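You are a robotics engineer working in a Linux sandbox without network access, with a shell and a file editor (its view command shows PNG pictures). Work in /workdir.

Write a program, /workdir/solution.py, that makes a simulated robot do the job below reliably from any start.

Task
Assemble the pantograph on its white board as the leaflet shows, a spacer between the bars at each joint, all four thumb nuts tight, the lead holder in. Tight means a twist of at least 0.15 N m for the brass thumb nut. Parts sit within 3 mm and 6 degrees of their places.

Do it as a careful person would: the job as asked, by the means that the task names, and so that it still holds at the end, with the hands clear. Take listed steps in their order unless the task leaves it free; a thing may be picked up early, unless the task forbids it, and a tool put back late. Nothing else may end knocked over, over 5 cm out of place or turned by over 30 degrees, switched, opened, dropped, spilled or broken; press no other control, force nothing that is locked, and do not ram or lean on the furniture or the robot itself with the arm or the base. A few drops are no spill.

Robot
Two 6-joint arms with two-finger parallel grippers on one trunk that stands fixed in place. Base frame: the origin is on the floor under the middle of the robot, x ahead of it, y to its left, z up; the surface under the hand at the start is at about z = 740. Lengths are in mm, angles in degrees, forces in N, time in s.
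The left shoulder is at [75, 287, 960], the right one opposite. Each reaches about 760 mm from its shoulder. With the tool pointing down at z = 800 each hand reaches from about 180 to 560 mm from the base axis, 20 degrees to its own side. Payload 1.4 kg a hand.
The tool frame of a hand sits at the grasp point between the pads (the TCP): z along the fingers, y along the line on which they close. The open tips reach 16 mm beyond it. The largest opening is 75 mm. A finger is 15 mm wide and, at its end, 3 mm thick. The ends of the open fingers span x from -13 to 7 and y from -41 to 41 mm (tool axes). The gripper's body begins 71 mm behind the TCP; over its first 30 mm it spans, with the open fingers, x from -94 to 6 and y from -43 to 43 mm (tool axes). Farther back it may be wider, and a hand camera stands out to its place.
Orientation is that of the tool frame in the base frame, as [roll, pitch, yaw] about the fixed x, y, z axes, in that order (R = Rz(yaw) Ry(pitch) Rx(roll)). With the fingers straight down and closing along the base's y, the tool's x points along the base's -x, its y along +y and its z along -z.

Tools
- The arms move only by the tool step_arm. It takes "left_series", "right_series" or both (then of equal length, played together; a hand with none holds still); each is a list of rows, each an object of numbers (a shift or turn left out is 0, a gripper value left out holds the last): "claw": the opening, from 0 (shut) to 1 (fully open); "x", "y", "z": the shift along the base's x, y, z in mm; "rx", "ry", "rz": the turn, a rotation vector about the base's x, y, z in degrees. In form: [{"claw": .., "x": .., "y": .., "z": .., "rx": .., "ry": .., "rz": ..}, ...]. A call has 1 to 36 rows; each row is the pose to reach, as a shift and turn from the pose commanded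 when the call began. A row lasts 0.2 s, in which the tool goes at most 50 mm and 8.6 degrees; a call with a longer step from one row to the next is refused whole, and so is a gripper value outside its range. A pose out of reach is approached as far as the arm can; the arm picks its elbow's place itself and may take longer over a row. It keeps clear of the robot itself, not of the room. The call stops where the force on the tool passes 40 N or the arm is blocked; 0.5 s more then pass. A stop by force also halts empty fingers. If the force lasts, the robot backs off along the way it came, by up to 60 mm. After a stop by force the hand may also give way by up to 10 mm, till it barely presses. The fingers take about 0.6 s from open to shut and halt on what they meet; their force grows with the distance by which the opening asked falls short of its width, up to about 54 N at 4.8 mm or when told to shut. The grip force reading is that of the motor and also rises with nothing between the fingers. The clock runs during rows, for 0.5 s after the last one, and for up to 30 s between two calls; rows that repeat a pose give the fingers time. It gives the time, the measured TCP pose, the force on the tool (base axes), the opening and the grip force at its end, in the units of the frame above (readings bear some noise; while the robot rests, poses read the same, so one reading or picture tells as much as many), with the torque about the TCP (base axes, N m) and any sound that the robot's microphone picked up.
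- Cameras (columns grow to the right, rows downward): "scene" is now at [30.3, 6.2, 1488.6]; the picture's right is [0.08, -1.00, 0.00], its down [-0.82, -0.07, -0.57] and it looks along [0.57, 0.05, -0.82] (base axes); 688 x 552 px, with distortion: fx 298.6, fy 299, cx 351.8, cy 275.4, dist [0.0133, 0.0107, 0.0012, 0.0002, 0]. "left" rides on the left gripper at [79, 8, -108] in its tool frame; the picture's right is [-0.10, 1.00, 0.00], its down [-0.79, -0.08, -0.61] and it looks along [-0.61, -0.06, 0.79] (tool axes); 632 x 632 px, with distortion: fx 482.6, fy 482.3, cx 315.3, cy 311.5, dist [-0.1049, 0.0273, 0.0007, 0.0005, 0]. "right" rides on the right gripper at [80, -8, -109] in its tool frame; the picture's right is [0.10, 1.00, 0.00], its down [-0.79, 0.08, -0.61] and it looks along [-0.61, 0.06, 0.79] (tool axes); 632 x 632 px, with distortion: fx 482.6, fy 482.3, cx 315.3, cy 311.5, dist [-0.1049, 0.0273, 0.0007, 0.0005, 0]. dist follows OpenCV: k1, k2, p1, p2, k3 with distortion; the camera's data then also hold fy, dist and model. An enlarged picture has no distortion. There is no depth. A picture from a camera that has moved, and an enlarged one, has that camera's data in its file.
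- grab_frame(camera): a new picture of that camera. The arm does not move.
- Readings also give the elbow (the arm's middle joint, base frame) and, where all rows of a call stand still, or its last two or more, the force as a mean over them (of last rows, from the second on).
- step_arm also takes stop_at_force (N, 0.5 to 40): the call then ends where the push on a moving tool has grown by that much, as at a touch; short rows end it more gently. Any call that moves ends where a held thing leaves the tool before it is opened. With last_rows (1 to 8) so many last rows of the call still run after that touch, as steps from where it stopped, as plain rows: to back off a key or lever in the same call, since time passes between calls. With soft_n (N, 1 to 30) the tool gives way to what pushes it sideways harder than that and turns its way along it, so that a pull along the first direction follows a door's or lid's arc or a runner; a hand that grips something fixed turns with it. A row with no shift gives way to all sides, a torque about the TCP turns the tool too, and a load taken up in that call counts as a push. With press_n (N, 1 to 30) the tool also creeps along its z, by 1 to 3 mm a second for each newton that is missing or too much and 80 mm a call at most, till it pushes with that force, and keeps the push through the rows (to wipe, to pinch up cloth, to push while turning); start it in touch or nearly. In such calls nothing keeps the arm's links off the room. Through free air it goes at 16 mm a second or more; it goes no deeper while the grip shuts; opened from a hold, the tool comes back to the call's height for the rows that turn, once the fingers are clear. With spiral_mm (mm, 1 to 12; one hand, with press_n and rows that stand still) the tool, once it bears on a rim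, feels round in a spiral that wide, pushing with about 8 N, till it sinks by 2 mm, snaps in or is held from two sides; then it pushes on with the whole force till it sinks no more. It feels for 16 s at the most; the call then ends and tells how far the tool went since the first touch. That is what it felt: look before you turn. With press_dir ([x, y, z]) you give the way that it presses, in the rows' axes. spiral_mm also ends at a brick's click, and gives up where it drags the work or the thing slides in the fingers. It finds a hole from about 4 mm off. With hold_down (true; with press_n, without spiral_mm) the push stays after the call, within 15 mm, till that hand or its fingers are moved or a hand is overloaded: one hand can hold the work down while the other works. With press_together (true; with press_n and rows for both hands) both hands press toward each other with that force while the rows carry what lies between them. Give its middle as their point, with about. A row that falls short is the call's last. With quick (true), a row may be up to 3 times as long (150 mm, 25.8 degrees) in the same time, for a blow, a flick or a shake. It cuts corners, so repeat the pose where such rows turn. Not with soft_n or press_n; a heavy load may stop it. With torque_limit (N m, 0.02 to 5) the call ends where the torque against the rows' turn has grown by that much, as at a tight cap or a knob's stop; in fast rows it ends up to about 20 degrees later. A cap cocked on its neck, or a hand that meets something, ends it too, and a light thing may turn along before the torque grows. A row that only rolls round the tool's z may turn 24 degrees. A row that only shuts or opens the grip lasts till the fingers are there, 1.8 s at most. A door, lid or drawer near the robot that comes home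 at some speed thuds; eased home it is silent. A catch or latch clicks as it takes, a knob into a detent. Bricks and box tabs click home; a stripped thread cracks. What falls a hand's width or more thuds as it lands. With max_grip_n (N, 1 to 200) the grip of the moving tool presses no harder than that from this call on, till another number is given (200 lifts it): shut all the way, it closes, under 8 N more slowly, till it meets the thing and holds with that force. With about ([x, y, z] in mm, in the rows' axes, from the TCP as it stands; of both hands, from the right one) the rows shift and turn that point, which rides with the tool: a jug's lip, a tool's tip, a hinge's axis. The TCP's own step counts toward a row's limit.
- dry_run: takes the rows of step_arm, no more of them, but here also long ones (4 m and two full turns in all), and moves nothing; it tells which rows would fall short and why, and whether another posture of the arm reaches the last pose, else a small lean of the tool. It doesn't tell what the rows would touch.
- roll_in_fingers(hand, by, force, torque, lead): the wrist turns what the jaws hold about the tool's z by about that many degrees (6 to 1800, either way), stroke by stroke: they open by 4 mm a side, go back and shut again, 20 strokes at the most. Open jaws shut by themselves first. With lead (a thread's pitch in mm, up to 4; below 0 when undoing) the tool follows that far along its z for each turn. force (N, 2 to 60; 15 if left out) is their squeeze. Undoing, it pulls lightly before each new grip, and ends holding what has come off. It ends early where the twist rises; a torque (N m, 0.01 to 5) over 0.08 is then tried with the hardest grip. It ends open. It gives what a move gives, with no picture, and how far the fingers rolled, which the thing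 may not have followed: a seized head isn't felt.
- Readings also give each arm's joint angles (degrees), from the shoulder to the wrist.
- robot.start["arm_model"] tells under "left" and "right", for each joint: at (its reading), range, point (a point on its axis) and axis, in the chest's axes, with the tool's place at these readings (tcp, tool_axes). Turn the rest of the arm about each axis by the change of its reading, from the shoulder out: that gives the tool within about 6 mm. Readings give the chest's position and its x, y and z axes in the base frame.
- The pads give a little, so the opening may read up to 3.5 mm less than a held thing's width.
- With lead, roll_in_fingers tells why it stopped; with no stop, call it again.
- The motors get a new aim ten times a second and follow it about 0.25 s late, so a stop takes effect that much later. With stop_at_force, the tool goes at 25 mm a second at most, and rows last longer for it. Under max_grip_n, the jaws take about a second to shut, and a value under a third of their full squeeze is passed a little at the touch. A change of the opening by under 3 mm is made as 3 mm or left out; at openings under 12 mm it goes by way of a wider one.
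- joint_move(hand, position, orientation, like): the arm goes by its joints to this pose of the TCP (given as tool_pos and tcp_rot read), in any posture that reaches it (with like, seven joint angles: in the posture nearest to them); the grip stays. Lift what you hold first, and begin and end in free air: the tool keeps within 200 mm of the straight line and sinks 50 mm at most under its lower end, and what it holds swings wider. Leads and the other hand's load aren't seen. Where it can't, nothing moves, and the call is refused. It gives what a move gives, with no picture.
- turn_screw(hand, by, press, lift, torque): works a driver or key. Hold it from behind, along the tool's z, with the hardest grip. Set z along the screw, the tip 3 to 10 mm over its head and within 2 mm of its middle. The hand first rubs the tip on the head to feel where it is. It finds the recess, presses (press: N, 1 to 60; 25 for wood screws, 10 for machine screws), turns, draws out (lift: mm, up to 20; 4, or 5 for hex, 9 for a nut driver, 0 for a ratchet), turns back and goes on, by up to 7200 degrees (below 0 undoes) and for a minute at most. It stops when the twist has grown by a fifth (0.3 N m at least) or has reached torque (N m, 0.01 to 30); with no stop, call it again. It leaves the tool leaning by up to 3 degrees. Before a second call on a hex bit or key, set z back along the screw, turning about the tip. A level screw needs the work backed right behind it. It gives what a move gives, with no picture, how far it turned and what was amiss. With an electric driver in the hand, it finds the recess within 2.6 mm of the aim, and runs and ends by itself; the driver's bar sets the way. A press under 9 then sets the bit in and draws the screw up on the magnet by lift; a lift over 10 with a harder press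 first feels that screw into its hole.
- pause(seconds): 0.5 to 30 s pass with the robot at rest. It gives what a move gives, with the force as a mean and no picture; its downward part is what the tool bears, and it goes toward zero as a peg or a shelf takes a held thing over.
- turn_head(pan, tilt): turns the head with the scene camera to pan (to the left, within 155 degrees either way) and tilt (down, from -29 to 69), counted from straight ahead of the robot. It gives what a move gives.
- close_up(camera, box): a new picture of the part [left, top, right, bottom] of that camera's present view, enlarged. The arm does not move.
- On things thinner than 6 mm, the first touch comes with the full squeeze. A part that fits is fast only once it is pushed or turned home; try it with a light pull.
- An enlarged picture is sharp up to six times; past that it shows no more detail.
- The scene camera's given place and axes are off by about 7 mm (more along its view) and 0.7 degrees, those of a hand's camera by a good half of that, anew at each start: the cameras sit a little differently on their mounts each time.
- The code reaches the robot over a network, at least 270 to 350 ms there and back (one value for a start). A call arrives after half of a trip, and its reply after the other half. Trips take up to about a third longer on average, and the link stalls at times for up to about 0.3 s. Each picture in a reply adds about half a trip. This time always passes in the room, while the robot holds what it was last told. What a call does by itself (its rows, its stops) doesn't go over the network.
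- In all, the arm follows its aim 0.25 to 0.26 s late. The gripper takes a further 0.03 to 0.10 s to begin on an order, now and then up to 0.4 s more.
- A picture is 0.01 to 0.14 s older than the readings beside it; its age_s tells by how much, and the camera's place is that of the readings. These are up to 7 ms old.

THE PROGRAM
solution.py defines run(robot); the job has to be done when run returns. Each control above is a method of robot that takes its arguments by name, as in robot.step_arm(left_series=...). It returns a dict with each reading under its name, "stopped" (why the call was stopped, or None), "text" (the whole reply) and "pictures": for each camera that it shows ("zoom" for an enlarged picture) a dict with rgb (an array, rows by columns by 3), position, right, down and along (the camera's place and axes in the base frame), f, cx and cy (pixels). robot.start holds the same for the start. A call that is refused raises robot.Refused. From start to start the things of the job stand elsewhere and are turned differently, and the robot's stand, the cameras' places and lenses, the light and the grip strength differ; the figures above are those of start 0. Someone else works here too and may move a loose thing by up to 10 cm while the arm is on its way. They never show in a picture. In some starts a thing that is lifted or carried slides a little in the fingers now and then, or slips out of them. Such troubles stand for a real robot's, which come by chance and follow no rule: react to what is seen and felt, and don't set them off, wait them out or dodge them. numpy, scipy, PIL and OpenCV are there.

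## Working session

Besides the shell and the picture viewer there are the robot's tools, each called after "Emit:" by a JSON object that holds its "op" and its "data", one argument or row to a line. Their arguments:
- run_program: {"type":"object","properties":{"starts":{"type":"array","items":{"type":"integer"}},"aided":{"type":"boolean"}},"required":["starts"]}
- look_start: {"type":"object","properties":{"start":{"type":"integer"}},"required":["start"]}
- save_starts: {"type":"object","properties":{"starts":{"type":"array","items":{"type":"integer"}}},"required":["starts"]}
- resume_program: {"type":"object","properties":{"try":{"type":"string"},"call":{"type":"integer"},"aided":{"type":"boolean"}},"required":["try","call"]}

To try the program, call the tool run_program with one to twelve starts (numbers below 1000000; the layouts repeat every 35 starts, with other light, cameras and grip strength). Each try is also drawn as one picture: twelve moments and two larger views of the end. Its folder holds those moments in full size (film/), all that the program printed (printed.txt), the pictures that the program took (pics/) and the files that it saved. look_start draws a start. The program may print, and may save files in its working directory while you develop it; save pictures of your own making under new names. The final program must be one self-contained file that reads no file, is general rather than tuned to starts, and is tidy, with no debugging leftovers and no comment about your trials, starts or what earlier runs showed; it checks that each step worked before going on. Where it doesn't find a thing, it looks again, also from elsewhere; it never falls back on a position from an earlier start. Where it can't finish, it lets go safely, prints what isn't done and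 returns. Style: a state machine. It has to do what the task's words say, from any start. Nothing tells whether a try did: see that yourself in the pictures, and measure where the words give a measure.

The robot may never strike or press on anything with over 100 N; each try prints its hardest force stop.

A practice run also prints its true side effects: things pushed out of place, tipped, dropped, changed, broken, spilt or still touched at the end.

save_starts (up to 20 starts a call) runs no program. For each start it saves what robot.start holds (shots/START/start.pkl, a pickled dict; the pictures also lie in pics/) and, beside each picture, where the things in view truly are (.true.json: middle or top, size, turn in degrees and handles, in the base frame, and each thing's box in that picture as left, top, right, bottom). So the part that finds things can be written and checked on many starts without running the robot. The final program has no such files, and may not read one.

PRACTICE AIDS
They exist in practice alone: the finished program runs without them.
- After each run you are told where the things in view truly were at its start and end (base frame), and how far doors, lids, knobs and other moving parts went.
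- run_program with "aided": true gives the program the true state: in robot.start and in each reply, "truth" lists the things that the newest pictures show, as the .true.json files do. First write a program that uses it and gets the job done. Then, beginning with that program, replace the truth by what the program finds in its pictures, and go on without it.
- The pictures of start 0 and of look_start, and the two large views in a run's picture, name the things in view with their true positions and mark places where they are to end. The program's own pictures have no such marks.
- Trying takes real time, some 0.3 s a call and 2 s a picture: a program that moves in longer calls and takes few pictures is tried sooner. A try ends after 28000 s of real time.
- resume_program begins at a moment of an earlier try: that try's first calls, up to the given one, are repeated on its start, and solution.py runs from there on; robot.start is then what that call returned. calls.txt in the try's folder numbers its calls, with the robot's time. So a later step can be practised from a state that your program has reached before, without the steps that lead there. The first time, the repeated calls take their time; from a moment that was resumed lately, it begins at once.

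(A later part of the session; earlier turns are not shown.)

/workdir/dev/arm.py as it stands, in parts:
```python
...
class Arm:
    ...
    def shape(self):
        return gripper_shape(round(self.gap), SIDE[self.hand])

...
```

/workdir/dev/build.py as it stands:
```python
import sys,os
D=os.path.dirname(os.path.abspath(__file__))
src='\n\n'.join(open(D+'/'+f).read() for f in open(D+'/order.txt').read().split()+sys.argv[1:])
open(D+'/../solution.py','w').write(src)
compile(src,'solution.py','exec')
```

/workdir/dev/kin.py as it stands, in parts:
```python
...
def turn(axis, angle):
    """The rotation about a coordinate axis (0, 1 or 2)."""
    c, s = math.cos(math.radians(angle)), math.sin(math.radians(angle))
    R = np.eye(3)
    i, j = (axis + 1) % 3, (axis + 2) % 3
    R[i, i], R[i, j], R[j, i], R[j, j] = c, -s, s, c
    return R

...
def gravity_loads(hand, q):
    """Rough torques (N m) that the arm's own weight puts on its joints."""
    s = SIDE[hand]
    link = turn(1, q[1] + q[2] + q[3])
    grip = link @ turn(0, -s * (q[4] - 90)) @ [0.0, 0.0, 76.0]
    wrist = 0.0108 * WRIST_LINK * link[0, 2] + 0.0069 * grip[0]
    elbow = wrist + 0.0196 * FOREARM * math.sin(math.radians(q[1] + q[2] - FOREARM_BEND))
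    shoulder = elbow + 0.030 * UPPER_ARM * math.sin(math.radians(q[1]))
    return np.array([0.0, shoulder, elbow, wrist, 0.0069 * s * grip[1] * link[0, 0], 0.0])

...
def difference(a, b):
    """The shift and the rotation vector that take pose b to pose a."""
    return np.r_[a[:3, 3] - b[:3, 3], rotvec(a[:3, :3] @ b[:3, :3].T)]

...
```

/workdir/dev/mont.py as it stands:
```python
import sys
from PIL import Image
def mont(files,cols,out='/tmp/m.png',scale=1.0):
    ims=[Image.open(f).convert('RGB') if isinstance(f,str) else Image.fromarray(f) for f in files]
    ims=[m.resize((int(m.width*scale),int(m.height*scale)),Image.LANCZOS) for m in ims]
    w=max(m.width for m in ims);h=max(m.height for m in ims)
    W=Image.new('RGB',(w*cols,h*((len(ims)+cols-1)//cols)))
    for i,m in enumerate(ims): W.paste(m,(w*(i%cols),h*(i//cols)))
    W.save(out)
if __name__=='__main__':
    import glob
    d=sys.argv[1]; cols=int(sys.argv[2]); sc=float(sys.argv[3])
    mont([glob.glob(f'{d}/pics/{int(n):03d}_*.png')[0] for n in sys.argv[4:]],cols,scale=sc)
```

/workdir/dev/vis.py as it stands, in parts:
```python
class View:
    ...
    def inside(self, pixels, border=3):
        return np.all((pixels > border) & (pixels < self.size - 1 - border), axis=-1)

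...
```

View /workdir/start0/pics/000_scene.png

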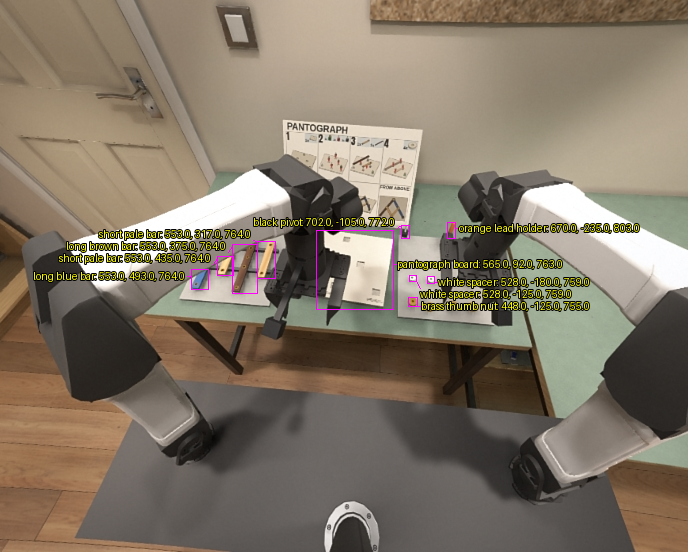

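```bash
cd /workdir; mkdir -p old && cp -r dev/* old/ && mkdir -p src
cd src
cat > geometry.py <<'E'
"""Assembles the pantograph: pivots, lower bars, spacers, upper bars, thumb nuts, lead holder.

Things are found by fitting models of their edges to the pictures. The white board is the
reference for all places, and each arm is calibrated against it. Lengths are in mm, angles
in degrees; a pose is a 4 x 4 matrix, and most helpers also take stacks of them.
"""
import functools
import itertools
import math
from dataclasses import dataclass, field
from enum import Enum, auto

import cv2
import numpy as np
from scipy.optimize import least_squares
from scipy.spatial import ConvexHull
from scipy.spatial.transform import Rotation


# ---------------------------------------------------------------- poses

IDENTITY = np.eye(3)
EX, EY, EZ = IDENTITY


def norm(vectors):
    return np.linalg.norm(vectors, axis=-1)


def unit(vectors):
    return vectors / (norm(vectors)[..., None] + 1e-12)


def stack(*columns):
    return np.stack(np.broadcast_arrays(*columns), -1).astype(float)


def turn(axis, angle):
    """The rotation about a coordinate axis (0, 1 or 2)."""
    c, s = np.cos(np.radians(angle)), np.sin(np.radians(angle))
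    R = np.tile(IDENTITY, np.shape(angle) + (1, 1))
    i, j = (axis + 1) % 3, (axis + 2) % 3
    R[..., i, i], R[..., i, j], R[..., j, i], R[..., j, j] = c, -s, s, c
    return R


def rot(vector):
    matrices = Rotation.from_rotvec(np.radians(vector).reshape(-1, 3)).as_matrix()
    return matrices.reshape(np.shape(vector) + (3,))


def rotvec(R):
    return np.degrees(Rotation.from_matrix(R.reshape(-1, 3, 3)).as_rotvec()).reshape(R.shape[:-1])


def pose(R=IDENTITY, p=(0, 0, 0)):
    T = np.zeros(np.broadcast_shapes(np.shape(R)[:-2], np.shape(p)[:-1]) + (4, 4))
    T[..., :3, :3], T[..., :3, 3], T[..., 3, 3] = R, p, 1.0
    return T


def flat(x, y, z, yaw=0.0):
    return pose(turn(2, yaw), stack(x, y, z))


def inv(T):
    R = T[..., :3, :3].swapaxes(-1, -2)
    return pose(R, -(R @ T[..., :3, 3:])[..., 0])


def apply(T, points):
    origin = T[..., :3, 3] if np.ndim(points) == 1 else T[..., None, :3, 3]
    return points @ T[..., :3, :3].swapaxes(-1, -2) + origin


def shifted(T, shift):
    return pose(T[..., :3, :3], T[..., :3, 3] + shift)


def raised(T, height):
    return shifted(T, stack(0, 0, height))


def difference(a, b):
    """The shift and the rotation vector that take pose b to pose a."""
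    turned = rotvec(a[..., :3, :3] @ b[..., :3, :3].swapaxes(-1, -2))
    return np.concatenate([a[..., :3, 3] - b[..., :3, 3], turned], -1)


def displaced(T, change):
    return pose(rot(change[..., 3:]) @ T[..., :3, :3], T[..., :3, 3] + change[..., :3])


def twist(frame, vector):
    """The motion by a shift and a rotation vector that are given in a frame."""
    return frame @ pose(rot(vector[..., 3:]), vector[..., :3]) @ inv(frame)


def heading(vector):
    return np.degrees(np.arctan2(vector[..., 1], vector[..., 0]))


def tilt(T):
    return np.degrees(np.arccos(np.clip(T[..., 2, 2], -1, 1)))


def tool_rot(yaw, pitch):
    """Fingers down and the camera behind them, then leaning back by pitch and heading along yaw."""
    return turn(2, yaw) @ turn(1, 180.0 - np.asarray(pitch))


def combinations(*values):
    return np.array(list(itertools.product(*values)), float)


def grid(*ranges):
    """All combinations of the values -half ... half in steps, for pairs (half, step); 0 stands for none."""
    return combinations(*[np.arange(-(r[0] // r[1]), r[0] // r[1] + 1) * r[1] if r else [0] for r in ranges])


# ---------------------------------------------------------------- kinematics

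SIDE = {"left": 1.0, "right": -1.0}
ARM_BASE = {hand: np.array([60.0, 300.0 * side, 960.0]) for hand, side in SIDE.items()}
JOINT_LOW = np.array([-145.0, -85.0, 22.0, -86.5, 4.0, -116.0])
JOINT_HIGH = np.array([170.0, 115.0, 172.0, 86.5, 176.0, 116.0])
SHOULDER, UPPER_ARM, FOREARM, FOREARM_BEND, WRIST_LINK = 20.0, 264.0, 252.24, 13.76, 74.0
WRIST_IN_TOOL = np.array([-44.0, 0.0, -166.3])


def link_angles(q):
    """How far the upper arm, the forearm and the wrist link lean from the vertical, in radians."""
    return np.radians([q[..., 1], q[..., 1] + q[..., 2] - FOREARM_BEND, q[..., 1] + q[..., 2] + q[..., 3]])


def forward(hand, q):
    """The tool's pose for six joint angles."""
    side, (a, b, c) = SIDE[hand], link_angles(q)
    wrist = stack(SHOULDER + UPPER_ARM * np.sin(a) + FOREARM * np.sin(b) + WRIST_LINK * np.sin(c), 0,
                  UPPER_ARM * np.cos(a) + FOREARM * np.cos(b) + WRIST_LINK * np.cos(c))
    R = turn(1, np.degrees(c)) @ turn(0, -side * (q[..., 4] - 90)) @ turn(2, -side * q[..., 5])
    return pose(turn(2, -side * q[..., 0]), ARM_BASE[hand]) @ pose(R, wrist - R @ WRIST_IN_TOOL)


def inverse(hand, T):
    """The joint angles for a pose, elbow up; out of reach, the arm is stretched toward it."""
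    side, wrist = SIDE[hand], apply(T, WRIST_IN_TOOL) - ARM_BASE[hand]
    R = turn(2, -heading(wrist)) @ T[..., :3, :3]
    lean = np.arctan2(R[..., 0, 2], R[..., 2, 2]) % (2 * np.pi)
    swing, roll = np.arcsin(np.clip(-R[..., 1, 2], -1, 1)), np.arctan2(R[..., 1, 0], R[..., 1, 1])
    out = norm(wrist[..., :2]) - SHOULDER - WRIST_LINK * np.sin(lean)
    up = wrist[..., 2] - WRIST_LINK * np.cos(lean)
    bend = np.arccos(np.clip((out ** 2 + up ** 2 - UPPER_ARM ** 2 - FOREARM ** 2) / (2 * UPPER_ARM * FOREARM), -1, 1))
    rise = np.arctan2(out, up) - np.arctan2(FOREARM * np.sin(bend), UPPER_ARM + FOREARM * np.cos(bend))
    q = np.degrees(stack(-side * np.radians(heading(wrist)), rise, bend, lean - rise - bend, -side * swing, -side * roll))
    return q + [0, 0, FOREARM_BEND, -FOREARM_BEND, 90, 0]


def gravity_loads(hand, q):
    """Rough torques (N m) that the arm's own weight puts on its joints."""
    (a, b, c), swing = link_angles(q), np.radians(q[..., 4] - 90)
    wrist = (0.8 + 0.52 * np.cos(swing)) * np.sin(c)
    elbow = wrist + 4.9 * np.sin(b)
    return stack(0, elbow + 7.9 * np.sin(a), elbow, wrist, 0.52 * np.sin(swing) * np.cos(c), 0)
E
cat > shapes.py <<'E'
# ---------------------------------------------------------------- shapes

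CONVEX, CONCAVE, ROD_LEFT, ROD_RIGHT = range(4)


class Solid:
    """A convex body."""

    def __init__(self, corners):
        self.corners = np.asarray(corners, float)
        hull = ConvexHull(self.corners)
        self.planes, self.faces = np.unique(np.round(hull.equations, 5), axis=0), self.corners[hull.simplices]
        self.centre = (self.corners.min(0) + self.corners.max(0)) / 2
        self.radius = norm(self.corners - self.centre).max()

    def skin(self, spacing):
        """Points all over its surface, about that far apart, its corners among them."""
        points = [self.corners]
        for a, b, c in self.faces:
            count = math.ceil(2 * max(norm(a - b), norm(b - c), norm(c - a)) / spacing)
            shares = combinations(range(count + 1), range(count + 1)) / count
            points.append(a + shares[shares.sum(1) <= 1.0001] @ np.array([b - a, c - a]))
        points = np.concatenate(points)
        points = points[np.argsort(-self.depth(points, 2), kind="stable")]
        _, first = np.unique(np.round((points - self.centre) / spacing), axis=0, return_index=True)
        return np.unique(np.r_[self.corners, points[first]], axis=0)

    def depth(self, points, rank=1):
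        """How far points lie outside the nearest face (or the second nearest); below 0 inside."""
        return np.sort(points @ self.planes[:, :3].T + self.planes[:, 3], -1)[..., -rank]


class Shape:
    """A rigid thing as convex solids (for hiding and touching) and sampled edges (for fitting)."""

    STEP = 0.5

    def __init__(self):
        self.solids, self.edges = [], np.zeros((0, 14))

    def _add(self, points, tangents, first, second, radius, mode):
        columns = [np.broadcast_to(c, points.shape) for c in (points, tangents, first, second)]
        self.edges = np.r_[self.edges, np.hstack(columns + [np.broadcast_to([radius, mode], (len(points), 2))])]
        return self

    def line(self, a, b, first=EZ, second=0.0, radius=0.0, mode=CONVEX):
        """An edge between faces with the normals first and second, rounded by radius."""
        a, b = np.asarray(a, float), np.asarray(b, float)
        count = max(1, int(norm(b - a) / self.STEP))
        return self._add(a + np.outer((np.arange(count) + 0.5) / count, b - a), unit(b - a), first, second, radius, mode)

    def ring(self, radius, z, up=1.0, out=1.0, mode=CONVEX, at=(0, 0)):
        radial = turn(2, np.linspace(0, 360, int(2 * np.pi * radius / self.STEP), endpoint=False)) @ EX
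        return self._add(radial * radius + [*at, z], np.cross(EZ, radial), EZ * up, radial * out, 0.0, mode)

    def rod(self, radius, low, high, at=(0, 0)):
        for mode in (ROD_LEFT, ROD_RIGHT):
            self.line([*at, low], [*at, high], 0.0, 0.0, radius, mode)
        return self

    def hull(self, corners):
        self.solids.append(Solid(corners))
        return self

    def block(self, low, high):
        return self.hull(combinations(*zip(low, high)))

    def drum(self, radius, low, high, at=(0, 0)):
        rim = turn(2, np.arange(0, 360, 22.5)) @ EX * radius
        return self.hull(np.r_[rim + [*at, low], rim + [*at, high]])

    def box(self, low, high, radius=0.0, foot=True):
        """A block with its twelve edges, rounded by radius; those of its foot may be left out."""
        inner = np.array([low, high], float) + [[radius], [-radius]]
        for k, si, sj in itertools.product(range(3), (0, 1), (0, 1)):
            i, j, ends = (k + 1) % 3, (k + 2) % 3, inner.copy()
            ends[:, i], ends[:, j] = inner[si, i], inner[sj, j]
            if foot or ends[1, 2] > inner[0, 2]:
                self.line(*ends, IDENTITY[i] * (2 * si - 1), IDENTITY[j] * (2 * sj - 1), radius)
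        return self.block(low, high)

    @functools.cached_property
    def skin(self):
        return np.concatenate([solid.skin(4.0) for solid in self.solids])

    def outline(self, eye, stride):
        """The edge points that face an eye, their tangents and, on the silhouette, the way out."""
        e = self.edges[stride // 2::stride]
        point, tangent, first, second, radius, mode = e[:, :3], e[:, 3:6], e[:, 6:9], e[:, 9:12], e[:, 12:13], e[:, 13]
        ray = unit(eye - point)
        facing = stack((first * ray).sum(1), (second * ray).sum(1))
        is_rod, crease, across = mode >= ROD_LEFT, (facing > 0.02).all(1), np.cross(tangent, ray)
        keep = np.where(mode == CONCAVE, (facing > 0.12).all(1), (facing > 0.02).any(1) | is_rod) & (norm(across) > 0.2)
        sign = np.where(is_rod, np.where(mode == ROD_LEFT, 1.0, -1.0), np.sign((across * (first + second)).sum(1)))
        out = np.where(crease[:, None], (first + second) * 0.7071, unit(across) * sign[:, None])
        rim = (~crease & (norm(second) > 0) | is_rod)[:, None]
        return (point + radius * out)[keep], tangent[keep], (out * rim)[keep]


@dataclass(eq=False)
class Body:
    """A shape at a pose. As a cover it counts as larger by margin."""
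    shape: Shape
    pose: np.ndarray
    margin: float = -0.35


def moved(bodies, motion):
    return [Body(body.shape, motion @ body.pose, body.margin) for body in bodies]


def hidden(points, eye, bodies):
    """Which points lie behind one of the bodies, as seen from the eye."""
    result = np.zeros(len(points), bool)
    for body in bodies:
        start, rays = apply(inv(body.pose), eye), (points - eye) @ body.pose[:3, :3]
        squares = (rays * rays).sum(1)
        for solid in body.shape.solids:
            share = np.clip(rays @ (solid.centre - start) / squares, 0, 1)
            near = norm(start + rays * share[:, None] - solid.centre) < solid.radius + abs(body.margin)
            index = np.flatnonzero(near & ~result)
            if len(index):
                slope = rays[index] @ solid.planes[:, :3].T
                slope[np.abs(slope) < 1e-9] = 1e-9
                cut = (body.margin - solid.planes[:, :3] @ start - solid.planes[:, 3]) / slope
                enter, leave = np.where(slope < 0, cut, 0).max(1), np.where(slope > 0, cut, 1).min(1)
                result[index] = np.maximum(enter, 0) < np.minimum(leave, 1)
    return result


class Relief:
    """The height of everything on the table, on a grid of millimetres."""

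    LOW, SIZE = np.array([-100, -850]), np.array([1100, 1700])

    def __init__(self, bodies, ground):
        self.levels = {0: np.full(self.SIZE, ground, np.float32)}
        for body in bodies:
            for solid in body.shape.solids:
                self._draw(solid, body.pose)

    def _draw(self, solid, T):
        corners = apply(T, solid.corners)[:, :2] - self.LOW
        low, high = (np.clip(v, 0, self.SIZE).astype(int) for v in (corners.min(0), corners.max(0) + 2))
        x, y = np.ogrid[low[0]:high[0], low[1]:high[1]]
        top, bottom = np.inf, -np.inf
        for a, b, c, d in solid.planes @ inv(T):
            z = -(a * (x + self.LOW[0]) + b * (y + self.LOW[1]) + d) / (c if abs(c) > 1e-6 else 1e-6)
            top, bottom = (top, np.maximum(bottom, z)) if c < -1e-6 else (np.minimum(top, z), bottom)
        patch = self.levels[0][low[0]:high[0], low[1]:high[1]]
        patch[:] = np.where(top > bottom, np.maximum(patch, top), patch)

    def height(self, points, reach=0):
        """The greatest height within a reach of each point."""
        if reach not in self.levels:
            self.levels[reach] = cv2.dilate(self.levels[0], cv2.getStructuringElement(cv2.MORPH_ELLIPSE, (2 * reach + 1,) * 2))
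        i, j = (np.clip(points[..., k] + (0.5 - self.LOW[k]), 0, self.SIZE[k] - 1).astype(np.int32) for k in (0, 1))
        return self.levels[reach][i, j]

    def clearance(self, poses, points, reach=0):
        """For each pose, the least height of points that ride with it over what is within their reach."""
        stacked, points, least = poses.reshape(-1, 4, 4).astype(np.float32), points.astype(np.float32), []
        for chunk in np.array_split(stacked, len(stacked) * len(points) // 400000 + 1):
            placed = apply(chunk, points)
            least.append((placed[..., 2] - self.height(placed, reach)).min(-1))
        return np.concatenate(least).reshape(poses.shape[:-2])
E
grep -h -E "pivot board|bar board|leaflet|stand" ../runs/*/printed.txt ../shots/*/pics/*.true.json 2>/dev/null | grep -o '{"name": "\(pivot board\|bar board\)[^}]*}' | head -4
```

```text
(no output)
```

```bash
cd /workdir/dev; ls ../runs/006_start10/pics | head -80 | tr '\n' ' '; ls ../runs/005_start10/pics | tr '\n' ' '; ls ../runs/004_start9/pics | tr '\n' ' ';ls ../runs/003_start9/pics | tr '\n' ' '
```

```text
000_left.json 000_left.png 000_right.json 000_right.png 000_scene.json 000_scene.png 006_scene.json 006_scene.png 007_zoom.json 007_zoom.png 008_zoom.json 008_zoom.png 010_zoom.json 010_zoom.png 013_zoom.json 013_zoom.png 014_zoom.json 014_zoom.png 016_zoom.json 016_zoom.png 017_zoom.json 017_zoom.png 025_right.json 025_right.png 026_zoom.json 026_zoom.png 027_zoom.json 027_zoom.png 032_right.json 032_right.png 033_zoom.json 033_zoom.png 038_right.json 038_right.png 039_zoom.json 039_zoom.png 044_right.json 044_right.png 045_zoom.json 045_zoom.png 050_right.json 050_right.png 051_zoom.json 051_zoom.png 056_right.json 056_right.png 057_zoom.json 057_zoom.png 062_right.json 062_right.png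 063_zoom.json 063_zoom.png 068_right.json 068_right.png 069_zoom.json 069_zoom.png 000_left.json 000_left.png 000_right.json 000_right.png 000_scene.json 000_scene.png 002_right.json 002_right.png 004_right.json 004_right.png 050_right.json 050_right.png 051_zoom.json 051_zoom.png 053_right.json 053_right.png 055_zoom.json 055_zoom.png 057_right.json 057_right.png 058_zoom.json 058_zoom.png 060_right.json 060_right.png 061_zoom.json 061_zoom.png 064_right.json 064_right.png 065_zoom.json 065_zoom.png 067_zoom.json 067_zoom.png 000_left.json 000_left.png 000_right.json 000_right.png 000_scene.json 000_scene.png 000_left.json 000_left.png 000_right.json 000_right.png 000_scene.json 000_scene.png 002_scene.json 002_scene.png 003_zoom.json 003_zoom.png 004_zoom.json 004_zoom.png 005_zoom.json 005_zoom.png 006_zoom.json 006_zoom.png 007_zoom.json 007_zoom.png 008_zoom.json 008_zoom.png 009_zoom.json 009_zoom.png 010_zoom.json 010_zoom.png 
```

```bash
cd /workdir/dev; python3 mont.py ../runs/006_start10 3 0.9 8 10 13 14 16 17; python3 - <<'E'
from mont import mont
import glob
mont([glob.glob(f'/workdir/runs/006_start10/pics/{n:03d}_*.png')[0] for n in (27,33,39,45,51,57,63,69)],4,out='/tmp/m2.png',scale=0.75)
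E
```

```text
(no output)
```

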